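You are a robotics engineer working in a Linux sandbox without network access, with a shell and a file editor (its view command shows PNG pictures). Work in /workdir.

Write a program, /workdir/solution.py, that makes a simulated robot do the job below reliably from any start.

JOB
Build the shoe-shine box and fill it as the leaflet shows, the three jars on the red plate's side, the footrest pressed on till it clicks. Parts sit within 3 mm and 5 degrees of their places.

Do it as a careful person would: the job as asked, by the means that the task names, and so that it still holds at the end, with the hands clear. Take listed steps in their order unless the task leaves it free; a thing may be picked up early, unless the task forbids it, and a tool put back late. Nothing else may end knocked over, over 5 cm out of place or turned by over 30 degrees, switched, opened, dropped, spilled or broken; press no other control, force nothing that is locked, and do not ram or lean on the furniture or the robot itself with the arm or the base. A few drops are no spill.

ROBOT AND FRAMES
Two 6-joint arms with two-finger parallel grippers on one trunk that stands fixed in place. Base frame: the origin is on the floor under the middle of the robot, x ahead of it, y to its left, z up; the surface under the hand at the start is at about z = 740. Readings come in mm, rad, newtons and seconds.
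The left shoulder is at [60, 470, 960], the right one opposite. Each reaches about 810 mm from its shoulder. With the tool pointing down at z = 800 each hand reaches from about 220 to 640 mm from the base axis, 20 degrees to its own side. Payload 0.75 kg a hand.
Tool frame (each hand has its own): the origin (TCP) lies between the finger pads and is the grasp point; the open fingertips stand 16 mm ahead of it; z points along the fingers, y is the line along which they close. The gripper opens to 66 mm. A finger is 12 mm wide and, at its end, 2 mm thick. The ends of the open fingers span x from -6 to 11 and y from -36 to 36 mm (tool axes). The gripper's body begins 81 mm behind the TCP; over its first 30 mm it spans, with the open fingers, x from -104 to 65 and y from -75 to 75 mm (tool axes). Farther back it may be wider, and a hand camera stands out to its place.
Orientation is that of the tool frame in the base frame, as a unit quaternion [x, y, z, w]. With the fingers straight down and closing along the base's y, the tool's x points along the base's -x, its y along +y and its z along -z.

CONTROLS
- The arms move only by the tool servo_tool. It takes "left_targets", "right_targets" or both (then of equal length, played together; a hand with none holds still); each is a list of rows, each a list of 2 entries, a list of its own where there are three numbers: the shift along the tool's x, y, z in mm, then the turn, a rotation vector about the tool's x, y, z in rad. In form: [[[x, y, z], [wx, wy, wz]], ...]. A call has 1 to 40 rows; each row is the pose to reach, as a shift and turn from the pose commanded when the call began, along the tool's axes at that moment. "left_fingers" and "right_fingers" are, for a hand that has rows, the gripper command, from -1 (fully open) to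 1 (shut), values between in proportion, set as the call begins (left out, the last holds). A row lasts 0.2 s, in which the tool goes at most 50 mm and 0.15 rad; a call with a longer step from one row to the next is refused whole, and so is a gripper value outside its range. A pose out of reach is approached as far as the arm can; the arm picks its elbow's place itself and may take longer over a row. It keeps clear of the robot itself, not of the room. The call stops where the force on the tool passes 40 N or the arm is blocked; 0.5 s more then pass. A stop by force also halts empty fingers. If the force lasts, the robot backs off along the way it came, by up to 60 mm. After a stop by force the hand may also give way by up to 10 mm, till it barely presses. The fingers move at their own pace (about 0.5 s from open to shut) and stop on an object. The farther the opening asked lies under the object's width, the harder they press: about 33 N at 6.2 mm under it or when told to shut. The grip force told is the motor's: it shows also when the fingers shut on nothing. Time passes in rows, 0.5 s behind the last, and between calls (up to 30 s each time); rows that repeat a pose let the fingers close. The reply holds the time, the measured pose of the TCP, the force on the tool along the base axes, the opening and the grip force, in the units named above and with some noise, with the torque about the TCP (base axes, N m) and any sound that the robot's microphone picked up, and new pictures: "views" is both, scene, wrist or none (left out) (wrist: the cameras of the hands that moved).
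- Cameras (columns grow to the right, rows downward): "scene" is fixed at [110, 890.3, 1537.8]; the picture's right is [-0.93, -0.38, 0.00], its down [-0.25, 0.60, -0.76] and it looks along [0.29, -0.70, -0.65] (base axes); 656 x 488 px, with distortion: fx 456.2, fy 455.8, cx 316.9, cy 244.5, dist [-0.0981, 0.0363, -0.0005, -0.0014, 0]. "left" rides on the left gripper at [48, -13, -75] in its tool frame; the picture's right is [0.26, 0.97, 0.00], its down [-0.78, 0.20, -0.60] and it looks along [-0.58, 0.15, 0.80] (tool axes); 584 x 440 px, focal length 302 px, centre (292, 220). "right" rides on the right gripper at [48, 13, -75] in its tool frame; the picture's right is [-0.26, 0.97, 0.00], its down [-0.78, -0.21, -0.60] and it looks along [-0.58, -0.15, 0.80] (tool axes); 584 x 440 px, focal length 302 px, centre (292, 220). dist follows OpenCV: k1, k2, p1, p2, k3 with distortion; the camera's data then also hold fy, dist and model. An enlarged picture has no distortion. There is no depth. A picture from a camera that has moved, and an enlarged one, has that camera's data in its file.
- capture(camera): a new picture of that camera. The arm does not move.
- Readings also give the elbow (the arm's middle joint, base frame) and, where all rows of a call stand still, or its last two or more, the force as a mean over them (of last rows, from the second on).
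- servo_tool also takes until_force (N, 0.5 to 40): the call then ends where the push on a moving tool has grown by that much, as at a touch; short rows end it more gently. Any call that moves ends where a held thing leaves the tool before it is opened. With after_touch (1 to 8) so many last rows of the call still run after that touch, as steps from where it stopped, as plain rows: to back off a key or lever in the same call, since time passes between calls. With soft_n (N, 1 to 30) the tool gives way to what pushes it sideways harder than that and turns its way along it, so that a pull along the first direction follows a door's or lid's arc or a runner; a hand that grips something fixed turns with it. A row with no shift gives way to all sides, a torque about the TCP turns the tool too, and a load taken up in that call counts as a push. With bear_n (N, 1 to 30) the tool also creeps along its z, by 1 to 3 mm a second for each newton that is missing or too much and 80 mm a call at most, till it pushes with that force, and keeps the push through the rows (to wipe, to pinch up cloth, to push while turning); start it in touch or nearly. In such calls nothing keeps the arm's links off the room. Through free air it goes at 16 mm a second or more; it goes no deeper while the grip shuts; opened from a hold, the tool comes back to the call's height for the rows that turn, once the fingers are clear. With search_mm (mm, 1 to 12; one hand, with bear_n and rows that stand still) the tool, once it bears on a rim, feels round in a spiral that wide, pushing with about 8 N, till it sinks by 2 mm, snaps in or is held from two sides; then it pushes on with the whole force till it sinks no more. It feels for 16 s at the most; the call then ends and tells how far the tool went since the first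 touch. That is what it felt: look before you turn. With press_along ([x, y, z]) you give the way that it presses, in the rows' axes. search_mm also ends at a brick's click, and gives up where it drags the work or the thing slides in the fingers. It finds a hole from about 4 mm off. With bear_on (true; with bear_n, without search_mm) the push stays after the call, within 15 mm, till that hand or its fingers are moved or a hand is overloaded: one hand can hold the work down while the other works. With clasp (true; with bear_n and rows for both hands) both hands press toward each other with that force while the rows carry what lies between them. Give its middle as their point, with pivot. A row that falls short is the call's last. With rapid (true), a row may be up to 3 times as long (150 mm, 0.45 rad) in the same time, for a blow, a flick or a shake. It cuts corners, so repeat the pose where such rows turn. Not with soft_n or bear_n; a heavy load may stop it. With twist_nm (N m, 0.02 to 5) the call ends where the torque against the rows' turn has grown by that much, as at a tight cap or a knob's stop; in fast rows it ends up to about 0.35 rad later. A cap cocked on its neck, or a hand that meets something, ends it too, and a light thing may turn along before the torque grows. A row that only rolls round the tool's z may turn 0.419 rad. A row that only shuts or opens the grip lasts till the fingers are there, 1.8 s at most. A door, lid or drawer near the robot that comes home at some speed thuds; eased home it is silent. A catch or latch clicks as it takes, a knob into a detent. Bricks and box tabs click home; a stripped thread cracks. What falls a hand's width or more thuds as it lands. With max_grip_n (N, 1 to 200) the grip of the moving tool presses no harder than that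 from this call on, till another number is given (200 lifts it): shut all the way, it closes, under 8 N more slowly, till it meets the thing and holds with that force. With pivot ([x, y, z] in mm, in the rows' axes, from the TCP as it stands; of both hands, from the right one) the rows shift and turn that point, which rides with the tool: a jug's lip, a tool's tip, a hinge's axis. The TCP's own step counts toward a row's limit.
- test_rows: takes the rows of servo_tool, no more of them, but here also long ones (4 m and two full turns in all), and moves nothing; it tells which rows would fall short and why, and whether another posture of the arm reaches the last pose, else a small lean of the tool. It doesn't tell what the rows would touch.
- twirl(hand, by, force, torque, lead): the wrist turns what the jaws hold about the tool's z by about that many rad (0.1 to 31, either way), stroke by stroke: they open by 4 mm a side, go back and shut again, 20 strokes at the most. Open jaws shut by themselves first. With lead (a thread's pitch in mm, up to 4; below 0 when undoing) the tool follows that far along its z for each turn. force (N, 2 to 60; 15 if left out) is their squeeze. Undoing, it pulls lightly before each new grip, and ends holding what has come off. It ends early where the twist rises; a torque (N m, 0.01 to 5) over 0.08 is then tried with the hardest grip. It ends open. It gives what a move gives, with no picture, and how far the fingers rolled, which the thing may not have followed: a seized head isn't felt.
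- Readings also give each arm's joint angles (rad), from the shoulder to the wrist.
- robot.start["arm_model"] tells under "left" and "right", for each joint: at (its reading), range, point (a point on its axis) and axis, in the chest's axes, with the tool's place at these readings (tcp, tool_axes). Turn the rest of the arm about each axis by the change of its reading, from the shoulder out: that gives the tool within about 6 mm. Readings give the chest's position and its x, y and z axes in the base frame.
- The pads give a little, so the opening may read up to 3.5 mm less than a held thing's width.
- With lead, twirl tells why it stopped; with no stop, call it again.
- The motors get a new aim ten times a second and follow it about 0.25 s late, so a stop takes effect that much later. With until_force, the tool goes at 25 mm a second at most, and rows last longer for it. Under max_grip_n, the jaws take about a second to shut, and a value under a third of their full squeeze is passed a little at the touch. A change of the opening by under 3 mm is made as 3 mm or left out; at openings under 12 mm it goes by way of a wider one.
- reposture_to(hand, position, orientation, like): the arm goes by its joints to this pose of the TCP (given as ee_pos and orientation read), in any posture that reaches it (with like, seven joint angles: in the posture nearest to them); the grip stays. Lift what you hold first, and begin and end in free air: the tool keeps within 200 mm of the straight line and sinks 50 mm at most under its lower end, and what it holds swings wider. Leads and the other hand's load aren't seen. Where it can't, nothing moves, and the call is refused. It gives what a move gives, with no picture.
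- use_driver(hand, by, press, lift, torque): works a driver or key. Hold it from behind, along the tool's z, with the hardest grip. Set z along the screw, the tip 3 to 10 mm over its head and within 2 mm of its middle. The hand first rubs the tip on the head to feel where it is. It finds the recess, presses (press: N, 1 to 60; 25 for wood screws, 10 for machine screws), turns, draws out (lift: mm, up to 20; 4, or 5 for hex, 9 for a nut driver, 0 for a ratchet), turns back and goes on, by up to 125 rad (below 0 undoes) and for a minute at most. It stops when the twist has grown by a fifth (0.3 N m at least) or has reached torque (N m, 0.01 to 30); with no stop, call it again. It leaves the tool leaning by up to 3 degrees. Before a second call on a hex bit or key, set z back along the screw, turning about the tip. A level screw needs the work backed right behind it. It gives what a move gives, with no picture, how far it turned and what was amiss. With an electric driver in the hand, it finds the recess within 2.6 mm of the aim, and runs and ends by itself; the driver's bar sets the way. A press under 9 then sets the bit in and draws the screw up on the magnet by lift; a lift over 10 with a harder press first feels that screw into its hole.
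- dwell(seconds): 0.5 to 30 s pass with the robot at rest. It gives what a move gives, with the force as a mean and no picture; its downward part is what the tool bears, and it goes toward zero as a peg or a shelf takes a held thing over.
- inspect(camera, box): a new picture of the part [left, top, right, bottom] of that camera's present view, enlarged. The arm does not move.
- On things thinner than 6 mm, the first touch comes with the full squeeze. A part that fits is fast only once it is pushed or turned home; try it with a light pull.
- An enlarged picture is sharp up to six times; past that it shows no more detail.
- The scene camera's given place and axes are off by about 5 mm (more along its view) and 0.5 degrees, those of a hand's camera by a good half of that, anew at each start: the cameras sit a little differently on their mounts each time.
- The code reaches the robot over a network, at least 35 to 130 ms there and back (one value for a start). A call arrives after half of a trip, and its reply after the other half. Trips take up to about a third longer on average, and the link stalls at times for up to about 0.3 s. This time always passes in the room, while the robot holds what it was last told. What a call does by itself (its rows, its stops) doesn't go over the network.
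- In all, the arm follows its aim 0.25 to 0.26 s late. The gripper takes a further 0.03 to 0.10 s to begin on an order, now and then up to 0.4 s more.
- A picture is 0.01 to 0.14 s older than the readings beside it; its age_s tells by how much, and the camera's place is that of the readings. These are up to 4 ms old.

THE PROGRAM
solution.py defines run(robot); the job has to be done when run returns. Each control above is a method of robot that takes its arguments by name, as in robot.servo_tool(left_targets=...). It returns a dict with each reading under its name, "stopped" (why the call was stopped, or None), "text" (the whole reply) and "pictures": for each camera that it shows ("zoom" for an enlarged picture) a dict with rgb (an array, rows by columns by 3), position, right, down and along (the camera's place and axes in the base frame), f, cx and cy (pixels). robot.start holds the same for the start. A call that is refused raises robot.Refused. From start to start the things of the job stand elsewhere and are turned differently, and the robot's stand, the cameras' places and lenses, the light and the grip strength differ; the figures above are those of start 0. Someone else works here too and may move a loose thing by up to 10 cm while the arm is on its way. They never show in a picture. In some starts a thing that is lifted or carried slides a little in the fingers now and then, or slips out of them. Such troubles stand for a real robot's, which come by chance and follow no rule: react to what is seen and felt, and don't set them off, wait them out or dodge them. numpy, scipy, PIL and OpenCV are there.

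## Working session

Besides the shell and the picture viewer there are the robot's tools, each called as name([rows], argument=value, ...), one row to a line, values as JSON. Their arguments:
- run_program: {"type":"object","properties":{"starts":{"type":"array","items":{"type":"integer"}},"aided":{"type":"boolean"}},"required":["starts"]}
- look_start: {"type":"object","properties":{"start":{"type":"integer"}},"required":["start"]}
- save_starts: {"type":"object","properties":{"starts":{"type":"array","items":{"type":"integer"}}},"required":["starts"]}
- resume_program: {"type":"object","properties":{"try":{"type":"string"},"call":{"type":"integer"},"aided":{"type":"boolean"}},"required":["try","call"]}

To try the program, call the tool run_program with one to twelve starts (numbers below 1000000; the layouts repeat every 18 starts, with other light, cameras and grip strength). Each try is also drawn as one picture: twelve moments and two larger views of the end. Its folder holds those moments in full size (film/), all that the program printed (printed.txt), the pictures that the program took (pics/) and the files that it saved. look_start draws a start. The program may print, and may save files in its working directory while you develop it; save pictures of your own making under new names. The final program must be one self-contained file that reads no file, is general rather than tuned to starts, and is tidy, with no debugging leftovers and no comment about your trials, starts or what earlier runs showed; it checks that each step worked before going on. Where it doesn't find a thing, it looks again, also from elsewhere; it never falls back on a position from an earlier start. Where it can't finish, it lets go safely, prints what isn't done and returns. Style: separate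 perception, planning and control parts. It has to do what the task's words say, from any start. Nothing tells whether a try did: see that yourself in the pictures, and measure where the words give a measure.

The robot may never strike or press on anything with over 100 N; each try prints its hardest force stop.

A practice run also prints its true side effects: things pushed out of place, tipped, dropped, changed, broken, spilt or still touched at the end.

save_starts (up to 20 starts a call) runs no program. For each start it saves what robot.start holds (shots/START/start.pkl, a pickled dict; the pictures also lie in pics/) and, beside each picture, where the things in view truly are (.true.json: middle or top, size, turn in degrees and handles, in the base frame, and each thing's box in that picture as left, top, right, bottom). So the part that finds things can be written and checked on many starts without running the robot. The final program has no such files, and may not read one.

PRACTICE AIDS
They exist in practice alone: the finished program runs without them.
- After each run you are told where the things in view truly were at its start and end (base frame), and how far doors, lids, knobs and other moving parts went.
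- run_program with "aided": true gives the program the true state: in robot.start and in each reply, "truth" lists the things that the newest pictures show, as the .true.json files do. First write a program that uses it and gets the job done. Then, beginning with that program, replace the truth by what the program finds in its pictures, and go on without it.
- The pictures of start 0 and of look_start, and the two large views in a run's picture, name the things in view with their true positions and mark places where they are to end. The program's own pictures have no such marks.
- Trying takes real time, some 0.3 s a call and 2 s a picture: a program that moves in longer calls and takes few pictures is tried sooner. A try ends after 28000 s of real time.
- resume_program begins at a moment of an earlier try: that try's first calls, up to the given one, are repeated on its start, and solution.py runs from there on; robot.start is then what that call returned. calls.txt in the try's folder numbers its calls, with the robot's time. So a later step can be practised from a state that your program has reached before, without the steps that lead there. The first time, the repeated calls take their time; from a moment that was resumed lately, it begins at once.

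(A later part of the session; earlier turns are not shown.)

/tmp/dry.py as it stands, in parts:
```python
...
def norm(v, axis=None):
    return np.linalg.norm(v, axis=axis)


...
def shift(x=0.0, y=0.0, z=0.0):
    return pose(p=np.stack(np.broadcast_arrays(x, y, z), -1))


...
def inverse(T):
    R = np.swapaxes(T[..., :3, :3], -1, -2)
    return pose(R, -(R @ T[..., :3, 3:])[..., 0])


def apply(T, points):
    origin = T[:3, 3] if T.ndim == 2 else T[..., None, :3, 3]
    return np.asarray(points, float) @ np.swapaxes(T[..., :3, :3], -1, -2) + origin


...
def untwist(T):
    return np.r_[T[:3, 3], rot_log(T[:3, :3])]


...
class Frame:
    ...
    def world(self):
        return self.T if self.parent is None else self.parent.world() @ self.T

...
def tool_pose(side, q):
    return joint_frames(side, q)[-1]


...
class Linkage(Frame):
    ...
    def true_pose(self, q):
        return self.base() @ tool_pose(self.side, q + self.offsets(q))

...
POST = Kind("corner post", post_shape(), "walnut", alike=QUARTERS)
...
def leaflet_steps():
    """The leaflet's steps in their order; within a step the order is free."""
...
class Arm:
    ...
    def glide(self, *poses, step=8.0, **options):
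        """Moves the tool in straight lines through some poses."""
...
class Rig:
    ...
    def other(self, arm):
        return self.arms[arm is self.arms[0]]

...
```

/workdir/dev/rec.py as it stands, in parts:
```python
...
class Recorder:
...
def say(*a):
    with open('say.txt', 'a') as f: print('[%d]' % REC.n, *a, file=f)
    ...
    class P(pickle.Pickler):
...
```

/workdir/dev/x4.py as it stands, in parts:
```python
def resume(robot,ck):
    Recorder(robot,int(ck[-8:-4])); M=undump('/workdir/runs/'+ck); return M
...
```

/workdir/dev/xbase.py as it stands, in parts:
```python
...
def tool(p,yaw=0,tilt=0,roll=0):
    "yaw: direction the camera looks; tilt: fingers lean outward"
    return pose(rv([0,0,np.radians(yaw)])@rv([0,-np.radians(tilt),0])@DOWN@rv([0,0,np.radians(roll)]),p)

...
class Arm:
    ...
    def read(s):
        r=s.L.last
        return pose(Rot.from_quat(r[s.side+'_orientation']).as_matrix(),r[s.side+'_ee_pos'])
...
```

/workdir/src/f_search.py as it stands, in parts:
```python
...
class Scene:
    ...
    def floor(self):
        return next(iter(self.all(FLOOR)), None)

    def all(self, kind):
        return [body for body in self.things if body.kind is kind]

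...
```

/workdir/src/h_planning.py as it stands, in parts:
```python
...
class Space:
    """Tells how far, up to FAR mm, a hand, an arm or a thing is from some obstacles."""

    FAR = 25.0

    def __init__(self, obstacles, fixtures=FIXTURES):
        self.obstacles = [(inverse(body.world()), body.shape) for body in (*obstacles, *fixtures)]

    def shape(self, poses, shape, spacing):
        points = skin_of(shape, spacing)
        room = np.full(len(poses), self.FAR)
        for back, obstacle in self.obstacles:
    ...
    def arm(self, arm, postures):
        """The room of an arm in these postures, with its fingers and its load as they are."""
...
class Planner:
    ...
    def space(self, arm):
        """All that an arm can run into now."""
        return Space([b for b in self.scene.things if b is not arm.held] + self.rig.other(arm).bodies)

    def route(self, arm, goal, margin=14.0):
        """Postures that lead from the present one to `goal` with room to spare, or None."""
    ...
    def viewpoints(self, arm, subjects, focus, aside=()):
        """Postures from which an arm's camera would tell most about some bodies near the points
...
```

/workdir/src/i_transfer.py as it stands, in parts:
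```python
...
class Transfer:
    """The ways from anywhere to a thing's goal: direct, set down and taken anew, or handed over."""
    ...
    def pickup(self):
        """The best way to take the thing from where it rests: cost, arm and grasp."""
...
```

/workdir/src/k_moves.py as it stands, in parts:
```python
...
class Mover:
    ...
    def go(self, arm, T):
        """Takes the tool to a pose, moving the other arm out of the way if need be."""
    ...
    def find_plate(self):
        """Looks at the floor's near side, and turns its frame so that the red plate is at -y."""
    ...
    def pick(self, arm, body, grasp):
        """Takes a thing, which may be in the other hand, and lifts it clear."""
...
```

```bash
cd /workdir && cat src/j_control.py src/k_moves.py; cat dev/x4.py dev/rec.py dev/mock.py dev/dry.sh dev/build.sh
```

```text
# ======================================================================================
# Control: the arms
# ======================================================================================

class Arm:
    """One arm, steered by its joints so that their sag and friction can be allowed for."""

    STEP, TURN = 45.0, 0.14

    def __init__(self, rig, side):
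        self.rig, self.side = rig, side
        self.tool = Linkage(side)
        self.camera = Camera(CAMERA_MOUNT[side], self.tool)
        self.fingers = {sign: Body(FINGER[sign], parent=self.tool) for sign in (-1, 1)}
        self.links = {1: Body(UPPER_LINK), 2: Body(LOWER_LINK)}
        self.bodies = [*self.fingers.values(), Body(PALM, parent=self.tool), *self.links.values()]
        rig.belief.add(self.tool, Linkage.SPREAD)
        rig.belief.add(self.camera, spread(2.3, 2.3, 2.3, 0.18, 0.18, 0.18))
        self.aim, self.command, self.reply, self.heading = None, None, None, np.ones(6)
        self.trim = {1: np.zeros(6), -1: np.zeros(6)}
        self.gap, self.force, self.held = FULL_GAP, np.zeros(3), None

    @property
    def q(self):
        return self.tool.q

    def note(self, reply):
        side = self.side
        q = np.delete(reply[side + "_joint angles"], 2)
        T = pose(Rotation.from_quat(reply[side + "_orientation"]).as_matrix(), reply[side + "_ee_pos"])
        weight = 1 / vec(0.12, 0.12, 0.12, 1e-3, 1e-3, 1e-3)
        J = adjoint(inverse(T)) @ joint_motions(side, q) * weight[:, None]
        miss = untwist(inverse(tool_pose(side, q)) @ T) * weight
        self.tool.note(q + np.linalg.solve(J.T @ J + np.eye(6) / 4e-4 ** 2, J.T @ miss), self.rig.belief)
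        self.gap, self.force = reply[side + "_finger_gap"], vec(*reply[side + "_ft_force"])
        for sign, finger in self.fingers.items():
            finger.T = shift(y=sign * self.gap / 2)
        frames = joint_frames(side, self.q + self.tool.offsets(self.q))
        for k, link in self.links.items():
            link.T = frames[k]

    def lag(self, q, heading):
        """How far each joint's aim has to lead it while it moves that way."""
        load = weight_torques(q)[1]
        middle = vec(0, -3.8 - 3 * load, -6.5, 0, -0.9, 0)
        half = vec(2.5, 10.8 + 1.3 * load, 6.5, 2.6, 3.4, 2.0)
        return 1e-3 * (middle + heading * half) + ((1 + heading) * self.trim[1] + (1 - heading) * self.trim[-1]) / 2

    def take_over(self):
        """Sets the robot's aim anew, after it has dropped the last one."""
        self.aim = self.q + self.lag(self.q, 0 * self.heading)
        T = tool_pose(self.side, self.aim)
        self.command = pose(T[:3, :3], T[:3, 3].round(1))
        try:
            self.rig.call("reposture_to", hand=self.side, position=self.command[:3, 3].tolist(),
                          orientation=Rotation.from_matrix(T[:3, :3]).as_quat().tolist(),
                          like=np.insert(self.aim, 2, 0).tolist())
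        except self.rig.robot.Refused:
            self.aim = self.q.copy()
            self.command = tool_pose(self.side, self.q)

    def send(self, aims, hold=1, **options):
        """Plays joint aims as rows; tells whether the arm went through all of them."""
        rows, last = [], self.aim
        for aim in aims:
            step = untwist(inverse(tool_pose(self.side, last)) @ tool_pose(self.side, aim))
            count = int(1.1 * max(norm(step[:3]) / self.STEP, norm(step[3:]) / self.TURN)) + 1
            rows += list(np.linspace(last, aim, count + 1)[1:])
            last = aim
        rows += [last] * hold
        for first in range(0, len(rows), 40):
            batch = np.array(rows[first:first + 40])
            steps = np.array([untwist(T) for T in inverse(self.command) @ tool_pose(self.side, batch)])
            steps = np.c_[steps[:, :3].round(1), steps[:, 3:].round(4)]
            options[self.side + "_targets"] = steps.reshape(-1, 2, 3).tolist()
            self.reply = self.rig.call("servo_tool", **options)
            self.aim, self.command = batch[-1], self.command @ twist(steps[-1])
            if self.reply["stopped"] or any("out of reach" in key for key in self.reply):
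                self.take_over()
                return False
        return True

    def follow(self, path, free=True, hold=1, **options):
        """Moves through postures. After a `free` move, one that touched nothing, it learns the lags."""
        if self.aim is None:
            self.take_over()
        start, aims = self.q, []
        turning, aim = start.copy(), self.aim.copy()
        for q in path:
            moves = (q - turning) * self.heading
            reverses = moves < -3e-4
            self.heading = np.where(reverses, -self.heading, self.heading)
            if reverses.any():
                aims.append(np.where(reverses, turning + 0.7 * self.lag(turning, self.heading)
                                     + 0.3 * self.lag(turning, 0 * self.heading), aim))
            active = np.abs(moves) > 3e-4
            turning = np.where(active, q, turning)
            aim = np.where(active, q + self.lag(q, self.heading), aim)
            aims.append(aim)
        if not self.send(aims, hold, **options):
            return False
        if free:
            miss = (self.aim - self.q - self.lag(self.q, self.heading)).clip(-0.008, 0.008)
            gain = np.where(np.abs(self.q - start) > 1.5e-3, 0.3, 0.0)
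            for way, trim in self.trim.items():
                trim += miss * gain * np.where(self.heading == way, 1.0, 0.2)
        return True

    def glide(self, *poses, step=8.0, **options):
        """Moves the tool in straight lines through some poses."""
        path, last = [], self.tool.T
        for T in poses:
            way = untwist(inverse(last) @ T)
            count = int(max(norm(way[:3]), 100 * norm(way[3:])) / step) + 1
            path += [last @ twist(way * share) for share in np.arange(1, count + 1) / count]
            last = T
        return self.follow(self.tool.readings_for(np.array(path)), **options)

    def grip(self, gap):
        """Sets the opening; at 0 the fingers shut with their full force."""
        if self.aim is None:
            self.take_over()
        return self.send([self.aim], hold=2, **{self.side + "_fingers": round(1 - 2 * gap / FULL_GAP, 3)})


class Rig:
    """The robot: its two arms and their cameras."""

    def __init__(self, robot):
        self.robot, self.belief = robot, Belief()
        self.arms = [Arm(self, side) for side in SIDES]
        self.note(robot.start)

    def note(self, reply):
        if "left_ee_pos" in reply:
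            for arm in self.arms:
                arm.note(reply)

    def call(self, control, **arguments):
        reply = getattr(self.robot, control)(**arguments)
        self.note(reply)
        return reply

    def other(self, arm):
        return self.arms[arm is self.arms[0]]

    def picture(self, arm, box=None):
        """A picture from a hand's camera, or an enlarged one of the part `box` of its view."""
        if box is None:
            data = self.call("capture", camera=arm.side)["pictures"][arm.side]
        else:
            data = self.call("inspect", camera=arm.side, box=box)["pictures"]["zoom"]
        return Picture(data, arm.camera, [*arm.fingers.values(), *self.other(arm).bodies])


# ======================================================================================
# Control: going, looking, taking and handing over
# ======================================================================================

SURVEY = {
    "left": ((400, 100, 1020, -25, -10), (400, 130, 950, -40, 15), (300, 100, 1020, -25, -10), (400, 100, 960, 0, -25),
             (500, 220, 1020, -75, -10), (350, 340, 1020, -25, -25), (400, 520, 1020, -25, -25),
             (400, 520, 960, 0, -25), (550, 400, 960, 75, -25), (400, 340, 1020, 0, -25), (330, 200, 980, 5, 30)),
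    "right": ((350, -80, 1020, 0, -10), (400, -60, 950, 40, 15), (300, -80, 1020, 25, -10), (500, -130, 980, 75, 5),
              (350, -260, 1020, 25, -10), (300, -260, 1020, -10, -10), (450, -320, 1020, 0, -25),
              (550, -320, 1020, 75, -10), (600, -440, 960, 75, -10), (570, -500, 960, 40, -5),
              (350, -440, 960, 25, -25)),
}


class Setback(Exception):
    """A step did not work; it may work when it is tried again."""


class Mover:
    """Moves the arms about the scene and keeps the scene up to date with their cameras."""

    def __init__(self, robot):
        self.rig = Rig(robot)
        self.belief, self.arms = self.rig.belief, self.rig.arms
        self.scene = Scene(self.belief)
        self.planner = Planner(self.rig, self.scene)

    def try_go(self, arm, posture):
        for margin in (14.0, 7.0):
            path = self.planner.route(arm, posture, margin)
            if path is not None:
                return arm.follow(path)
        return False

    def go(self, arm, T):
        """Takes the tool to a pose, moving the other arm out of the way if need be."""
        other, posture = self.rig.other(arm), arm.tool.readings_for(T)
        ways = np.linspace(arm.q, posture, 12)
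        if other.held is None and Space(other.bodies, ()).arm(arm, ways).min() < 20:
            self.park(other)
        if not (self.try_go(arm, posture) or self.try_go(arm, posture)):
            raise Setback(f"the {arm.side} arm finds no way")

    def park(self, arm):
        posture = joints_for(arm.side, pose(FINGERS_DOWN, (330, -HANDED[arm.side] * 450, 1030)))
        if norm(arm.q - posture) > 0.1:
            self.try_go(arm, posture)

    def look(self, arm, bodies, focus=None):
        """Takes a picture, enlarged round the points `focus` if given, and fits the bodies to it."""
        box = None
        if focus is not None:
            view = View(arm.camera, [])
            pixels, depth = view.project(focus)
            pixels = pixels[view.holds(pixels) & (depth > 15)]
            if len(pixels):
                half = PICTURE_SIZE / 2 * np.clip(((np.ptp(pixels, axis=0) + 50 * FOCAL / depth.mean()) / PICTURE_SIZE).max(), 0.25, 1)
                middle = np.clip((pixels.min(0) + pixels.max(0)) / 2, half, PICTURE_SIZE - half)
                box = np.r_[middle - half, middle + half].round().astype(int).tolist() if half[0] < 220 else None
        picture = self.rig.picture(arm, box)
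        return picture, [self.scene.see(body, picture) for body in bodies]

    def watch(self, arm, subjects, focus, aside=()):
        """Brings an arm's camera to where it sees some bodies well; tells whether it got there."""
        if arm.held is None and arm.gap < FULL_GAP - 3:
            arm.grip(FULL_GAP)
        return any(self.try_go(arm, q) for q in self.planner.viewpoints(arm, subjects, focus, aside)[:3])

    def survey_pictures(self, arm):
        """Pictures of the arm's side of the table; the floor in them tells the arm's errors."""
        self.park(self.rig.other(arm))
        pictures = []
        for x, y, z, heading, lean in SURVEY[arm.side]:
            if not self.try_go(arm, joints_for(arm.side, pose(tool_turn(heading * RAD, lean * RAD), (x, y, z)))):
                continue
            picture = self.rig.picture(arm)
            if not pictures:
                arm.camera.grey = table_tint([picture])
                picture.relight(arm.camera.grey)
                for finger in arm.fingers.values():
                    self.scene.see(finger, picture)
            if self.scene.floor is None:
                self.scene.find(FLOOR, 1, [picture], rests_of(FLOOR), least=0.45)
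            else:
                self.scene.see(self.scene.floor, picture, 0.5)
            picture.keep(self.belief)
            pictures.append(picture)
        arm.camera.grey = table_tint(pictures)
        for picture in pictures:
            picture.relight(arm.camera.grey)
        return pictures

    def survey(self):
        pictures = [picture for arm in self.arms for picture in self.survey_pictures(arm)]
        self.scene.find_missing(KIT, pictures)
        for picture in pictures:
            self.belief.remove(picture.camera)
        return pictures

    def find_plate(self):
        """Looks at the floor's near side, and turns its frame so that the red plate is at -y."""
        floor = self.scene.floor
        if floor.world()[0, 1] < 0:
            self.belief.turn(floor, pose(rot_z(np.pi)))
        side = np.array([(x, -98, z) for x in np.linspace(-35, 35, 15) for z in (-5, -8, -11)])
        for arm, back in itertools.product(self.arms, (60, 30)):
            spot = apply(floor.world(), (0, -98, 0)) + (-back, -40 * HANDED[arm.side], 150)
            try:
                self.go(arm, pose(tool_turn(20 * RAD * HANDED[arm.side], 15 * RAD), spot))
            except Setback:
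                continue
            self.look(arm, [floor])
            points = apply(floor.world(), side)
            picture, _ = self.look(arm, [], points)
            points = points[picture.shows(points, self.scene.things, floor)]
            if len(points) > 10:
                tints = picture.tint(picture.sample(picture.project(points[None])[0]))
                red, tan = (colour_share(colour, tints).mean() for colour in ("red", "tan"))
                self.redness = red, tan
                if abs(red - tan) > 0.3:
                    self.belief.turn(floor, pose(rot_z(np.pi * (tan > red))))
                    return
        raise Setback("the red plate cannot be made out")

    def grasp_pose(self, body, grasp):
        return body.world() @ grasp.T

    def pick(self, arm, body, grasp):
        """Takes a thing, which may be in the other hand, and lifts it clear."""
        arm.grip(grasp.opening)
        self.go(arm, self.grasp_pose(body, grasp) @ shift(z=-BACK_OFF))
        if self.look(arm, [body])[1][0] is None:
            raise Setback(f"the {body.kind.name} is not where it was")
        arm.glide(self.grasp_pose(body, grasp) @ shift(z=-BACK_OFF / 2))
        arm.glide(self.grasp_pose(body, grasp), step=5)
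        self.look(arm, [body])
        for _ in range(3):
            miss = untwist(inverse(arm.tool.T) @ self.grasp_pose(body, grasp))
            if norm(miss[:3]) < 1.5:
                break
            arm.glide(self.grasp_pose(body, grasp))
        arm.grip(0)
        if abs(arm.gap - grasp.width + 1.5) > 5:
            raise Setback(f"the fingers missed the {body.kind.name}")
        self.belief.attach(body, arm.tool)
        self.belief.loosen(body, spread(0.7, 1.5, 0.7, 1.5, 1.5, 2.5), grasp.T)
        arm.held = body
def resume(robot,ck):
    Recorder(robot,int(ck[-8:-4])); M=undump('/workdir/runs/'+ck); return M
def run(robot):
  try:
    M=resume(robot,'015_start114/ck0048.pkl'); S,P,B=M.scene,M.planner,M.belief; goal=leaflet_steps()[0][1]
    S.footprints=np.vstack([apply(b.T,b.shape.spots)[:,:2] for b in S.things]); M.find_plate(); say(M.redness)
    t=time.time(); opts=[(Transfer(P,b,goal).pickup(),b) for b in S.all(POST)]; say([(o and (round(o[0],1),o[1].side)) for o,b in opts],time.time()-t)
    (c,arm,g),b=min([o for o in opts if o[0]],key=lambda o:o[0][0]); other=M.rig.other(arm)
    M.pick(arm,b,g); say('gap',arm.gap,g.T)
    arm.glide(shift(z=40)@arm.tool.T); M.look(arm,[b]); say('in hand',untwist(b.T@g.T))
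    seat=lambda: S.floor.world()@goal.T
    M.go(arm,shift(z=goal.rise+25)@seat()@inverse(b.T)); M.look(arm,[S.floor,b])
    arm.glide(shift(z=goal.rise+5)@seat()@inverse(b.T))
    focus=apply(seat(),np.r_[goal.mouths,goal.mouths+(0,0,40)])
    t=time.time(); say('watch',M.watch(other,[b,S.floor],focus),time.time()-t)
    err=lambda: (untwist(inverse(seat())@b.world()@shift(z=-12))/spread(1,1,1,1,1,1)).round(2)
    for k in range(2):
        M.look(arm,[S.floor,b]); say('own',err()); M.look(other,[S.floor,b]); say('other',err());  M.look(other,[S.floor,b],focus); say('zoom',err())
        arm.glide(shift(z=goal.rise+2)@seat()@inverse(b.T)); say('moved',err())
    checkpoint((M,arm,b,goal),'hover')
    trim=np.zeros(3)
    for k in range(14):
        T=pose(p=trim)@seat()@inverse(b.T)
        arm.glide(shift(z=goal.rise+3)@T,step=4); e0=err()
        arm.glide(shift(z=goal.rise-4)@T,step=2,free=False); e=err(); say('peck',e0[:3],e,arm.force)
        d=b.world()@(0,0,-12,1)-seat()[:,3]; trim[:2]-=.4*d[:2]
        if k%4==0: M.look(other,[S.floor,b],focus); say('  seen',err())
  except Exception: traceback.print_exc()


# ---- dev only: records calls and pictures, checkpoints
import json, time, pickle, os, sys, traceback
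np.set_printoptions(suppress=True, linewidth=200, precision=2)
REC = None
class Recorder:
    def __init__(s, robot, first=0):
        global REC; REC = s
        s.r = robot; s.n = first; s.f = open('log.jsonl', 'w'); s.start = robot.start; s.Refused = robot.Refused; s.t = robot.start.get('t', 0)
        s.rec('start', {}, robot.start)
    def rec(s, name, kw, r):
        d = {k: v for k, v in r.items() if k not in ('pictures', 'arm_model')}; s.t = r.get('t', s.t)
        if name != 'start':
          for c, p in r.get('pictures', {}).items():
            cv2.imwrite(f'p{s.n:04d}_{c}.png', p['rgb'][:, :, ::-1], [cv2.IMWRITE_PNG_COMPRESSION, 1])
        d['pics'] = {c: {k: v for k, v in p.items() if k != 'rgb'} for c, p in r.get('pictures', {}).items()}
        s.f.write(json.dumps(dict(n=s.n, call=name, kw=kw, r=d), default=lambda o: o.tolist()) + '\n'); s.f.flush()
        if r.get('stopped') or any('out of reach' in k or 'sound' in k or 'heard' in k for k in r):
            say('  !', name, r.get('stopped'), {k: str(v)[:90] for k, v in r.items() if 'out of reach' in k or 'sound' in k or 'heard' in k})
    def __getattr__(s, name):
        if name.startswith('__'): raise AttributeError(name)
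        def f(**kw):
            try: r = getattr(s.r, name)(**kw)
            except s.Refused as e: say('  ! refused', name, str(e)[:200]); raise
            s.n += 1; s.rec(name, kw, r); return r
        return f
def say(*a):
    with open('say.txt', 'a') as f: print('[%d]' % REC.n, *a, file=f)
def _named():
    d = {id(v): k for k, v in globals().items() if isinstance(v, (type, Kind, Shape))}
    for k, v in list(globals().items()):
        if isinstance(v, Kind): d[id(v.shape)] = k + '.shape'
    for g in (-1, 1): d[id(FINGER[g])] = 'FINGER[%d]' % g; d[id(FINGER[g].shape)] = 'FINGER[%d].shape' % g
    d[id(REC)] = 'REC'
    return d
def dump(obj, name):
    d = _named()
    class P(pickle.Pickler):
        def persistent_id(s, o): return d.get(id(o))
    with open(name, 'wb') as f: P(f).dump(obj)
def undump(name):
    class U(pickle.Unpickler):
        def persistent_load(s, k): return eval(k, globals())
    return U(open(name, 'rb')).load()
def checkpoint(obj, what=''):
    dump(obj, 'ck%04d.pkl' % REC.n); say('CHECKPOINT', what, 't=%.0f' % REC.t)
_see = Scene.see
def _logged_see(self, body, picture, least=0.45):
    T0 = body.world().copy(); sd = np.sqrt(np.diag(self.belief.doubt(body, picture.camera))); got = []
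    _M = Match.__init__
    def spy(m, *a, **k): _M(m, *a, **k); got.append(m)
    Match.__init__ = spy
    try: m = _see(self, body, picture, least)
    finally: Match.__init__ = _M
    g = got[-1]; d = untwist(inverse(T0) @ g.T)
    if g.count:
        with open('see.txt', 'a') as f: print('[%d]' % REC.n, body.kind.name, 'OK' if m else 'NO', 'sup %.2f n %d strain %.1f' % (g.support, g.count, g.strain), d[:3].round(1), (d[3:] / RAD).round(1), 'sd', sd[:3].round(1), (sd[3:] / RAD).round(1), file=f)
        with open('edges.pkl', 'ab') as f: pickle.dump((REC.n, body.kind.name, m is not None, np.vstack([np.c_[e.pixels, e.along] for e in g.edges]).astype(np.float32), g.fits.astype(np.float32)), f)
    return m
Scene.see = _logged_see


# ---- dev only: a kinematic stand-in for the robot; seeing always succeeds
class Mock:
    class Refused(Exception): pass
    def __init__(s): s.start = {'t': 0}; s.t = 0; s.M = None
    def bind(s, M):
        s.M = M; s.q = {a.side: a.q.copy() for a in M.arms}; s.gap = {a.side: a.gap for a in M.arms}
        s.C = {a.side: None if a.command is None else a.command.copy() for a in M.arms}
    def reply(s):
        r = dict(t=s.t, stopped=None, pictures={}, text='')
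        for k in SIDES:
            T = tool_pose(k, s.q[k]); r.update({k + '_ee_pos': T[:3, 3], k + '_orientation': Rotation.from_matrix(T[:3, :3]).as_quat(), k + '_joint angles': np.insert(s.q[k], 2, 0), k + '_finger_gap': s.gap[k], k + '_ft_force': [0, 0, 0]})
        return r
    def reposture_to(s, hand, position, orientation, like): s.C[hand] = pose(Rotation.from_quat(orientation).as_matrix(), position); return s.reply()
    def servo_tool(s, **kw):
        for a in s.M.arms:
            rows = kw.get(a.side + '_targets')
            if not rows: continue
            assert len(rows) <= 40; s.t += .5 + .2 * len(rows); last = np.eye(4)
            for r in rows:
                T = twist(np.ravel(r)); d = untwist(inverse(last) @ T); last = T
                assert norm(d[:3]) <= 50 and norm(d[3:]) <= .15, d
            s.C[a.side] = s.C[a.side] @ last; q = joints_for(a.side, s.C[a.side]); s.q[a.side] = q - a.lag(q, a.heading)
            f = kw.get(a.side + '_fingers')
            if f is not None:
                line = apply(a.tool.T, [(0, y, z) for y in np.arange(-33, 33.1, .5) for z in (0, 7, 14)]); w = 0
                for b in s.M.scene.things:
                    ins = b.shape.distance(apply(inverse(b.world()), line)).reshape(-1, 3).min(1) < 0
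                    if ins.any(): w = max(w, np.ptp(np.flatnonzero(ins)) * .5 - 1)
                s.gap[a.side] = max((1 - f) * 33, min(w, s.gap[a.side]))
        return s.reply()
    def dwell(s, **kw): return s.reply()
    def capture(s, camera, box=None):
        p = dict(rgb=np.full((440, 584, 3), 128, np.uint8), f=FOCAL, cx=292, cy=220); return dict(pictures={camera: p, 'zoom': p})
    inspect = capture
class _Seen: support, count, strain = .8, 100, 1.
def _mock_see(self, body, picture, least=.45):
    e = Edges(picture, body, body.world(), self.things)
    if len(e) < 10: say('mock: cannot see', body.kind.name); return None
    self.belief.update(body, picture.camera, inverse(picture.camera.world()) @ body.world(), e.promise()); return _Seen
Scene.see = _mock_see
def _plate(self):
    self.redness = 0
    if self.scene.floor.world()[0, 1] < 0: self.belief.turn(self.scene.floor, pose(rot_z(np.pi)))
Mover.find_plate = _plate
_undump = undump
def undump(name):
    o = _undump(name); MOCK.bind(o[0] if isinstance(o, tuple) else o); return o
cv2.imwrite = lambda *a: None
if __name__ == '__main__':
    MOCK = Mock(); os.makedirs('/tmp/mock%d' % os.getpid()); os.chdir('/tmp/mock%d' % os.getpid()); run(MOCK); print(open('say.txt').read()); os.system('rm -r /tmp/mock%d' % os.getpid())
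#!/bin/bash
# dry.sh [args]: runs solution.py against the kinematic mock
cd /workdir; cat solution.py dev/mock.py > /tmp/dry$$.py; OMP_NUM_THREADS=1 OPENBLAS_NUM_THREADS=1 python3 /tmp/dry$$.py "$@"; mv /tmp/dry$$.py /tmp/dry.py
#!/bin/bash
# build.sh [dev files...]: solution.py = src/*.py + the dev files
cd /workdir; cat src/*.py "$@" > solution.py; python3 -m py_compile solution.py
```

```bash
cd /workdir && python3 - <<'E'
s=open('dev/mock.py').read()
s=s.replace("[(0, y, z) for y in np.arange(-33, 33.1, .5) for z in (0, 7, 14)]","[(x, y, z) for y in np.arange(-33, 33.1, .5) for z in (0, 7, 14) for x in (-6, 3, 11)]").replace(".reshape(-1, 3).min(1) < 0",".reshape(-1, 9).min(1) < 0")
open('dev/mock.py','w').write(s)
E
dev/build.sh dev/rec.py dev/x4.py && time dev/dry.sh 2>&1 | head -40
```

```text
[48] 0
[48] [(np.float64(0.0), 'right'), (np.float64(0.0), 'right'), (np.float64(0.2), 'right'), (np.float64(2.2), 'right')] 0.6333811283111572
[55] gap 26.5 [[ 0. -1.  0.  0.]
 [-1. -0.  0.  0.]
 [ 0.  0. -1. 26.]
 [ 0.  0.  0.  1.]]
[57] in hand [ 0.08 -0.02 -0.02  0.    0.    0.  ]
[60] watch False 0.2040863037109375
[61] own [-0.04  0.07  5.05  0.    0.    0.01]
[62] mock: cannot see corner post
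[62] other [-0.04  0.07  5.05  0.    0.    0.01]
[63] mock: cannot see corner post
[63] zoom [-0.04  0.07  5.05  0.    0.    0.01]
[64] moved [-0.14  0.11  2.06  0.01  0.01  0.  ]
[65] own [-0.14  0.11  2.06  0.01  0.01  0.  ]
[66] mock: cannot see corner post
[66] other [-0.14  0.11  2.06  0.01  0.01  0.  ]
[67] mock: cannot see corner post
[67] zoom [-0.14  0.11  2.06  0.01  0.01  0.  ]
[68] moved [-0.14  0.12  2.08  0.01  0.01  0.  ]
[68] CHECKPOINT hover t=17
[70] peck [-0.1   0.1   3.14] [-0.14  0.05 -3.98  0.    0.01  0.  ] [0. 0. 0.]
[71] mock: cannot see corner post
[71]   seen [-0.14  0.05 -3.98  0.    0.01  0.  ]
[73] peck [0.07 0.06 3.17] [ 0.01 -0.01 -4.    0.01  0.01 -0.01] [0. 0. 0.]
[75] peck [0.07 0.03 3.16] [-0.    0.04 -3.94  0.    0.01 -0.01] [0. 0. 0.]
[77] peck [ 0.06 -0.    3.16] [-0.02 -0.   -3.98  0.    0.01 -0.01] [0. 0. 0.]
[79] peck [0.05 0.05 3.15] [-0.03 -0.04 -4.03  0.    0.01 -0.01] [0. 0. 0.]
[80] mock: cannot see corner post
[80]   seen [-0.03 -0.04 -4.03  0.    0.01 -0.01]
[82] peck [0.04 0.02 3.14] [ 0.05  0.01 -3.97  0.01  0.01 -0.01] [0. 0. 0.]
[84] peck [0.02 0.06 3.13] [ 0.03  0.05 -4.01  0.01  0.01 -0.01] [0. 0. 0.]
[86] peck [0.01 0.02 3.13] [ 0.   -0.01 -3.95  0.01  0.01 -0.01] [0. 0. 0.]
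[88] peck [0.08 0.06 3.12] [-0.02  0.03 -3.99  0.01  0.01 -0.01] [0. 0. 0.]
[89] mock: cannot see corner post
[89]   seen [-0.02  0.03 -3.99  0.01  0.01 -0.01]
[91] peck [0.07 0.02 3.11] [-0.05 -0.03 -4.03  0.01  0.   -0.01] [0. 0. 0.]
[93] peck [0.06 0.07 3.1 ] [ 0.02  0.01 -3.97  0.01  0.01 -0.01] [0. 0. 0.]
[95] peck [0.04 0.02 3.08] [-0.01  0.03 -4.01  0.    0.01 -0.01] [0. 0. 0.]
[97] peck [0.01 0.06 3.17] [-0.04 -0.04 -3.94  0.    0.01 -0.01] [0. 0. 0.]
real	0m2.239s
user	0m1.731s
sys	0m0.188s
```

```bash
cd /workdir && cat > /tmp/dbg.py <<'E'
def run(robot):
    M=resume(robot,'015_start114/ck0048.pkl'); S,P,B=M.scene,M.planner,M.belief; goal=leaflet_steps()[0][1]
    S.footprints=np.vstack([apply(b.T,b.shape.spots)[:,:2] for b in S.things]); M.find_plate()
    opts=[(Transfer(P,b,goal).pickup(),b) for b in S.all(POST)]
    (c,arm,g),b=min([o for o in opts if o[0]],key=lambda o:o[0][0]); other=M.rig.other(arm)
    M.pick(arm,b,g); arm.glide(shift(z=40)@arm.tool.T)
    seat=lambda: S.floor.world()@goal.T
    M.go(arm,shift(z=goal.rise+5)@seat()@inverse(b.T))
    focus=apply(seat(),np.r_[goal.mouths,goal.mouths+(0,0,40)])
    say(focus, other.q, other.tool.T)
    v=P.viewpoints(other,[b,S.floor],focus); say(len(v))
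    for q in v[:5]: say(q, other.tool.true_pose(q)[:3,3], P.route(other,q) is not None, P.space(other).arm(other,np.array([other.q,q])))
E
cat src/*.py dev/rec.py dev/x4.py /tmp/dbg.py dev/mock.py > /tmp/d.py; python3 /tmp/d.py
```

```text
[57] [[345.07 -47.04 759.02]
 [359.06 -47.55 759.02]
 [345.06 -47.07 799.02]
 [359.05 -47.58 799.02]] [ 0.07 -0.29  1.96  0.    1.46  0.08] [[  -1.      0.01    0.03  333.68]
 [   0.01    1.      0.01  449.4 ]
 [  -0.03    0.01   -1.   1034.8 ]
 [   0.      0.      0.      1.  ]]
[57] 0
```

```bash
cd /workdir && sed -i 's/    FAR = 25.0/    FAR = 28.0/' src/h_planning.py && cat src/*.py dev/rec.py dev/x4.py /tmp/dbg.py dev/mock.py > /tmp/d.py; python3 /tmp/d.py | tail -8; dev/build.sh dev/rec.py dev/x4.py && dev/dry.sh 2>&1 | sed -n 7,16p
```

```text
 [   0.      0.      0.      1.  ]]
[57] 19
[57] [ 0.55  0.79  1.27  1.03  1.07 -1.8 ] [460.17  47.49 857.19] True [22. 22.]
[57] [ 0.6   0.1   2.15  1.15  0.94 -1.97] [284.28 138.35 935.34] True [22.   21.97]
[57] [ 0.38  0.48  1.74  1.14  0.92 -1.91] [456.96 152.09 890.31] True [22. 22.]
[57] [ 0.53  0.44  1.48  0.65  1.   -1.33] [456.96 116.5  938.13] True [22. 22.]
[57] [ 0.45  0.56  1.42  0.83  1.56 -2.09] [386.19 147.37 935.34] True [22. 22.]

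  File "/tmp/dry3816.py", line 1785, in <genexpr>
    return any(self.try_go(arm, q) for q in self.planner.viewpoints(arm, subjects, focus, aside)[:3])
               ~~~~~~~~~~~^^^^^^^^
  File "/tmp/dry3816.py", line 1750, in try_go
    return arm.follow(path)
           ~~~~~~~~~~^^^^^^
  File "/tmp/dry3816.py", line 1662, in follow
    if not self.send(aims, hold, **options):
           ~~~~~~~~~^^^^^^^^^^^^^^^^^^^^^^^
  File "/tmp/dry3816.py", line 1638, in send
```

```bash
cd /workdir && dev/dry.sh 2>&1 | tail -12
```

```text
  File "/tmp/dry3836.py", line 1977, in servo_tool
    assert norm(d[:3]) <= 50 and norm(d[3:]) <= .15, d
           ^^^^^^^^^^^^^^^^^^^^^^^^^^^^^^^^^^^^^^^^
AssertionError: [-17.88 -22.72   5.74   0.06   0.     0.14]
[48] 0
[48] [(np.float64(0.0), 'right'), (np.float64(0.0), 'right'), (np.float64(0.2), 'right'), (np.float64(2.2), 'right')] 0.6472728252410889
[55] gap 26.5 [[ 0. -1.  0.  0.]
 [-1. -0.  0.  0.]
 [ 0.  0. -1. 26.]
 [ 0.  0.  0.  1.]]
[57] in hand [ 0.08 -0.02 -0.02  0.    0.    0.  ]
```

```bash
cd /workdir && python3 - <<'E'
s=open('src/j_control.py').read()
old=s[s.index("        rows, last = [], self.aim\n"):s.index("        rows += [last] * hold")]
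new='''        rows, last = [], self.aim
        for aim in aims:
            way = tool_pose(self.side, np.linspace(last, aim, 9))
            steps = np.array([untwist(T) for T in inverse(way[:-1]) @ way[1:]])
            count = int(8 * max(norm(steps[:, :3], 1).max() / self.STEP, norm(steps[:, 3:], 1).max() / self.TURN)) + 1
            rows += list(np.linspace(last, aim, count + 1)[1:])
            last = aim
'''
s=s.replace(old,new)
open('src/j_control.py','w').write(s)
E
dev/build.sh dev/rec.py dev/x4.py && dev/dry.sh 2>&1 | sed -n 7,16p
```

```text
[57] in hand [ 0.08 -0.02 -0.02  0.    0.    0.  ]
[61] watch True 0.3312087059020996
[62] own [-0.04  0.07  5.05  0.    0.    0.01]
[63] other [-0.04  0.07  5.05  0.    0.    0.01]
[64] zoom [-0.04  0.07  5.05  0.    0.    0.01]
[65] moved [-0.14  0.11  2.06  0.01  0.01  0.  ]
[66] own [-0.14  0.11  2.06  0.01  0.01  0.  ]
[67] other [-0.14  0.11  2.06  0.01  0.01  0.  ]
[68] zoom [-0.14  0.11  2.06  0.01  0.01  0.  ]
[69] moved [-0.14  0.12  2.08  0.01  0.01  0.  ]
```

resume_program(try="015_start114", call=48)

```text
start 114: the program ran to its end; ended at 149 s after 56 calls; force stops 0; side effects: wj corner3 is still touched; picture: runs/017_start114/film.png
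truly, at the start (base frame, mm): box floor middle [435.0, 77.0, 750.0], turned -92.0 degrees; long green panel middle [473.0, 464.0, 769.0], turned 0.0 degrees; short green panel middle [473.0, 384.0, 769.0], turned 0.0 degrees; slotted divider middle [473.0, 304.0, 769.0], turned 0.0 degrees; brown rail middle [281.0, 218.0, 746.0], turned 0.0 degrees; long green panel middle [473.0, 424.0, 769.0], turned 0.0 degrees; short green panel middle [473.0, 344.0, 769.0], turned 0.0 degrees; slotted divider middle [473.0, 264.0, 769.0], turned 0.0 degrees; brown rail middle [277.0, -38.0, 746.0], turned -2.0 degrees; handle board middle [473.0, 504.0, 813.0], turned 0.0 degrees; corner post middle [661.0, -184.0, 775.0], turned -59.0 degrees; corner post middle [498.0, -420.0, 775.0], turned 52.0 degrees; corner post middle [600.0, -315.0, 775.0], turned 68.0 degrees; corner post middle [444.0, -417.0, 775.0], turned -58.0 degrees; black cream jar middle [571.0, -179.0, 771.0], turned 80.0 degrees; brown cream jar middle [479.0, -177.0, 771.0], turned 42.0 degrees
truly, at the end (base frame, mm): box floor middle [435.0, 77.0, 750.0], turned -92.0 degrees; long green panel middle [473.0, 464.0, 769.0], turned 0.0 degrees; short green panel middle [473.0, 384.0, 769.0], turned 0.0 degrees; slotted divider middle [473.0, 304.0, 769.0], turned 0.0 degrees; brown rail middle [281.0, 218.0, 746.0], turned 0.0 degrees; long green panel middle [473.0, 424.0, 769.0], turned 0.0 degrees; short green panel middle [473.0, 344.0, 769.0], turned 0.0 degrees; slotted divider middle [473.0, 264.0, 769.0], turned 0.0 degrees; brown rail middle [277.0, -38.0, 746.0], turned -2.0 degrees; handle board middle [473.0, 504.0, 813.0], turned 0.0 degrees; corner post middle [661.0, -184.0, 775.0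], turned -59.0 degrees; corner post middle [498.0, -420.0, 775.0], turned 52.0 degrees; corner post middle [600.0, -315.0, 775.0], turned 68.0 degrees; corner post middle [355.0, -46.0, 793.0], turned -2.0 degrees; black cream jar middle [571.0, -179.0, 771.0], turned 80.0 degrees; brown cream jar middle [479.0, -177.0, 771.0], turned 42.0 degrees
```

```bash
cd /workdir && cat runs/017_start114/say.txt; cut -c1-150 runs/017_start114/see.txt; cat dev/show.py
```

```text
[51] (np.float32(1.0), np.float32(0.0))
[51] [(np.float64(0.0), 'right'), (np.float64(0.0), 'right'), (np.float64(0.2), 'right'), (np.float64(2.2), 'right')] 0.6156272888183594
[58] gap 26.9 [[ 0. -1.  0.  0.]
 [-1. -0.  0.  0.]
 [ 0.  0. -1. 26.]
 [ 0.  0.  0.  1.]]
[60] in hand [-0.64 -0.09 -0.18  0.   -0.01  0.01]
[64] watch True 6.186118841171265
[65] own [-0.65 -0.26  3.42 -0.33  0.32 -0.09]
[66] other [-0.63 -0.43  3.91 -0.39  0.39 -0.08]
[67] zoom [-0.66 -0.52  4.03 -0.45  0.41 -0.08]
[68] moved [ 0.44 -0.13  1.27 -0.14 -0.2  -0.05]
[69] own [ 0.44 -0.03  1.31 -0.14 -0.2  -0.03]
[70] other [ 0.41 -0.03  1.33 -0.14 -0.19 -0.03]
[71] zoom [ 0.36 -0.04  1.38 -0.15 -0.18 -0.03]
[72] moved [ 0.33 -0.05  1.57 -0.15 -0.18 -0.03]
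[72] CHECKPOINT hover t=102
[74] peck [-0.18 -1.26  2.02] [ 0.64 -0.41 -1.34  0.07  0.08  0.1 ] [-0.8 -1.1  6.5]
[75]   seen [ 0.5  -0.44 -1.49  0.05  0.11  0.11]
[77] peck [0.88 0.67 3.78] [ 0.45  0.91 -1.7   0.34 -0.29  0.07] [1.  0.6 7.9]
[79] peck [-0.34 -0.27  2.46] [-0.27 -0.05 -2.63  0.17 -0.1   0.04] [1.2 2.8 2.3]
[81] peck [-1.15 -1.5   2.08] [-0.12 -0.17 -2.77  0.16 -0.1  -0.09] [1.4 2.7 2.3]
[83] peck [-0.47 -0.94  2.9 ] [ 0.71  0.95 -1.38  0.21 -0.34 -0.05] [-5.6 -9.8  4.7]
[84]   seen [ 0.7   0.64 -1.15  0.16 -0.3  -0.07]
[86] peck [-0.15 -0.41  2.73] [-0.06 -0.42 -2.31  0.3  -0.07  0.02] [1.5 2.9 2.6]
[88] peck [-0.92 -0.96  2.08] [ 0.31  0.22 -1.62  0.24 -0.14  0.01] [-7.1 -9.2  4.7]
[90] peck [-0.19  0.73  4.06] [-0.48 -0.78 -1.85  0.23 -0.11 -0.01] [-1.9 -2.5  5.8]
[92] peck [-0.03  0.44  5.03] [-0.32 -0.07 -1.89  0.3  -0.05 -0.07] [ 0.9  0.9 10.1]
[93]   seen [-0.33 -0.4  -2.04  0.24 -0.03 -0.07]
[95] peck [-0.9  -1.07  1.64] [-0.29 -0.38 -2.08  0.09  0.05 -0.16] [ 0.5 -1.6  5.3]
[97] peck [0.39 0.52 2.74] [ 0.88  2.16  0.27  0.55 -0.25  0.  ] [ -7.4 -10.2   3.5]
[99] peck [-1.56 -1.84  1.46] [-1.74 -2.22 -0.65 -0.11  0.2   0.07] [-3.8 -4.   4.3]
[101] peck [-0.61 -1.1   0.95] [ 0.12 -0.42 -2.38  0.04  0.09 -0.1 ] [1.  0.7 1.9]
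[102]   seen [ 0.04 -0.56 -2.08  0.03  0.12 -0.13]
[104] peck [0.47 0.34 3.22] [ 1.02  0.14 -1.22  0.07 -0.26 -0.1 ] [-0.7 -2.5  7.8]
[50] box floor OK sup 0.86 n 128 strain 0.8 [-0.2  0.2 -0.2] [-0.  0.  0.] sd [0.8 0.6 0.7] [0.1 0.1 0.1]
[54] corner post OK sup 0.84 n 95 strain 1.2 [ 0.1 -0.1 -0.3] [-0.   0.  -0.2] sd [0.5 0.8 0.5] [0.1 0.1 0.2]
[57] corner post OK sup 0.84 n 115 strain 1.0 [ 0.  -0.   0.1] [ 0.1 -0.  -0.1] sd [0.2 0.4 0.3] [0.1 0.1 0.1]
[60] corner post OK sup 0.78 n 115 strain 0.2 [-0.   0.   0.1] [ 0.2 -0.1 -0.3] sd [1.6 1.  0.7] [1.5 1.5 2.5]
[62] box floor OK sup 0.80 n 105 strain 1.4 [ 0.2 -0.   0. ] [ 0.  -0.   0.1] sd [0.6 0.7 0.8] [0.1 0.1 0.1]
[62] corner post OK sup 0.73 n 115 strain 0.4 [-0. -0. -0.] [-0.  0. -0.] sd [0.1 0.1 0.1] [0.1 0.1 0.1]
[65] box floor OK sup 0.73 n 81 strain 1.7 [ 0.1 -0.2 -0.1] [ 0. -0.  0.] sd [0.2 0.2 0.2] [0.1 0.  0. ]
[65] corner post OK sup 0.76 n 115 strain 0.5 [ 0. -0.  0.] [-0.  0. -0.] sd [0.1 0.1 0.1] [0.1 0.1 0.1]
[66] box floor OK sup 0.69 n 68 strain 0.8 [-0.   0.3  0. ] [ 0.1  0.  -0. ] sd [0.6 0.6 0.6] [0.1 0.1 0.1]
[66] corner post OK sup 0.70 n 90 strain 3.4 [-0.  -0.5  0.6] [-0.1  0.1  0.1] sd [0.2 0.3 0.2] [0.1 0.1 0.1]
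[67] box floor OK sup 0.65 n 57 strain 2.1 [-0.1 -0.   0.1] [ 0.   0.1 -0. ] sd [0.2 0.1 0.2] [0.  0.1 0.1]
[67] corner post OK sup 0.58 n 186 strain 2.9 [-0.3 -0.4 -0.1] [-0.2  0.1 -0. ] sd [0.1 0.2 0.1] [0.1 0.1 0.1]
[69] box floor OK sup 0.68 n 85 strain 2.0 [ 0.2  0.1 -0. ] [ 0.  0. -0.] sd [0.1 0.1 0.2] [0. 0. 0.]
[69] corner post OK sup 0.75 n 116 strain 0.5 [ 0.  0. -0.] [-0.  0. -0.] sd [0.  0.1 0.1] [0.1 0.1 0.1]
[70] box floor OK sup 0.68 n 66 strain 1.1 [-0.1  0.1  0.1] [ 0.  0. -0.] sd [0.1 0.1 0.1] [0.  0.1 0.1]
[70] corner post OK sup 0.69 n 98 strain 1.7 [-0.1 -0.1  0. ] [-0.  0. -0.] sd [0.1 0.1 0.1] [0.1 0.1 0.1]
[71] box floor OK sup 0.59 n 52 strain 1.9 [-0. -0.  0.] [ 0.  0. -0.] sd [0.1 0.1 0.1] [0. 0. 0.]
[71] corner post OK sup 0.60 n 207 strain 2.0 [-0.1 -0.1 -0. ] [-0.  0. -0.] sd [0.1 0.1 0.1] [0.1 0.1 0.1]
[75] box floor OK sup 0.50 n 49 strain 3.3 [-0.1  0.  -0.1] [ 0.  0. -0.] sd [0.1 0.1 0.1] [0. 0. 0.]
[75] corner post OK sup 0.57 n 208 strain 3.0 [-0.2 -0.1 -0.3] [-0.  0. -0.] sd [0.1 0.1 0.1] [0.1 0.1 0.1]
[84] box floor OK sup 0.69 n 47 strain 0.5 [0. 0. 0.] [0. 0. 0.] sd [0.1 0.1 0.1] [0. 0. 0.]
[84] corner post OK sup 0.61 n 206 strain 4.0 [-0.2 -0.7  0.2] [-0.1  0.1 -0.1] sd [0.3 0.3 0.2] [0.1 0.1 0.1]
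[93] box floor OK sup 0.57 n 45 strain 2.7 [-0.   0.1 -0.1] [0. 0. 0.] sd [0.1 0.1 0.1] [0. 0. 0.]
[93] corner post OK sup 0.63 n 204 strain 1.8 [-0.1 -0.5 -0.2] [-0.1  0.  -0. ] sd [0.3 0.3 0.2] [0.1 0.1 0.1]
[102] box floor OK sup 0.64 n 46 strain 1.7 [0.1 0.  0.1] [ 0. -0.  0.] sd [0.1 0.1 0.1] [0. 0. 0.]
[102] corner post OK sup 0.60 n 198 strain 3.8 [-0.2 -0.4  0.3] [-0.   0.1 -0.1] sd [0.2 0.3 0.2] [0.1 0.1 0.1]
# show.py RUN START scale cols n...   (pictures with the fitted edges) -> dev/v/a.png
import sys,glob,pickle,cv2,numpy as np
run,start,k,cols=int(sys.argv[1]),sys.argv[2],float(sys.argv[3]),int(sys.argv[4]); d=glob.glob(f'/workdir/runs/{run:03d}_*t{start}*')[0]; E=[]
try:
    f=open(d+'/edges.pkl','rb')
    while 1: E.append(pickle.load(f))
except (EOFError,FileNotFoundError): pass
ims=[]
for a in sys.argv[5:]:
    n=int(a.rstrip('r')); f=glob.glob(f'{d}/p{n:04d}_*.png')[0]; im=cv2.imread(f); s=k*584/im.shape[1]
    im=(255*(cv2.resize(im,None,fx=s,fy=s,interpolation=cv2.INTER_AREA if s<1 else cv2.INTER_CUBIC)/255.)**.65).astype(np.uint8)
    for m,name,ok,e,fit in E:
        if m==n and not a.endswith('r'):
            for (u,v,tx,ty),w in zip(e,fit):
                p,q=[tuple((((np.array([u,v])+g*1.2/s*np.array([tx,ty])+.5)*s-.5)*16).round().astype(int)) for g in(-1,1)]
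                cv2.line(im,p,q,((0,255,255) if ok else (255,255,0)) if w>.3 else (255,0,255),1,cv2.LINE_8,4)
    cv2.putText(im,f.split('/')[-1][1:-4],(3,14),0,.5,(255,255,255)); ims.append(im)
h=max(i.shape[0] for i in ims); w=max(i.shape[1] for i in ims); W=np.zeros((h*((len(ims)+cols-1)//cols),w*cols,3),np.uint8)
for j,i in enumerate(ims): W[h*(j//cols):h*(j//cols)+i.shape[0],w*(j%cols):w*(j%cols)+i.shape[1]]=i
cv2.imwrite('/workdir/dev/v/a.png',W)
```

```bash
cd /workdir && python3 dev/show.py 17 114 1 3 57 65 66 71 71r 102r
```

```text
(no output)
```

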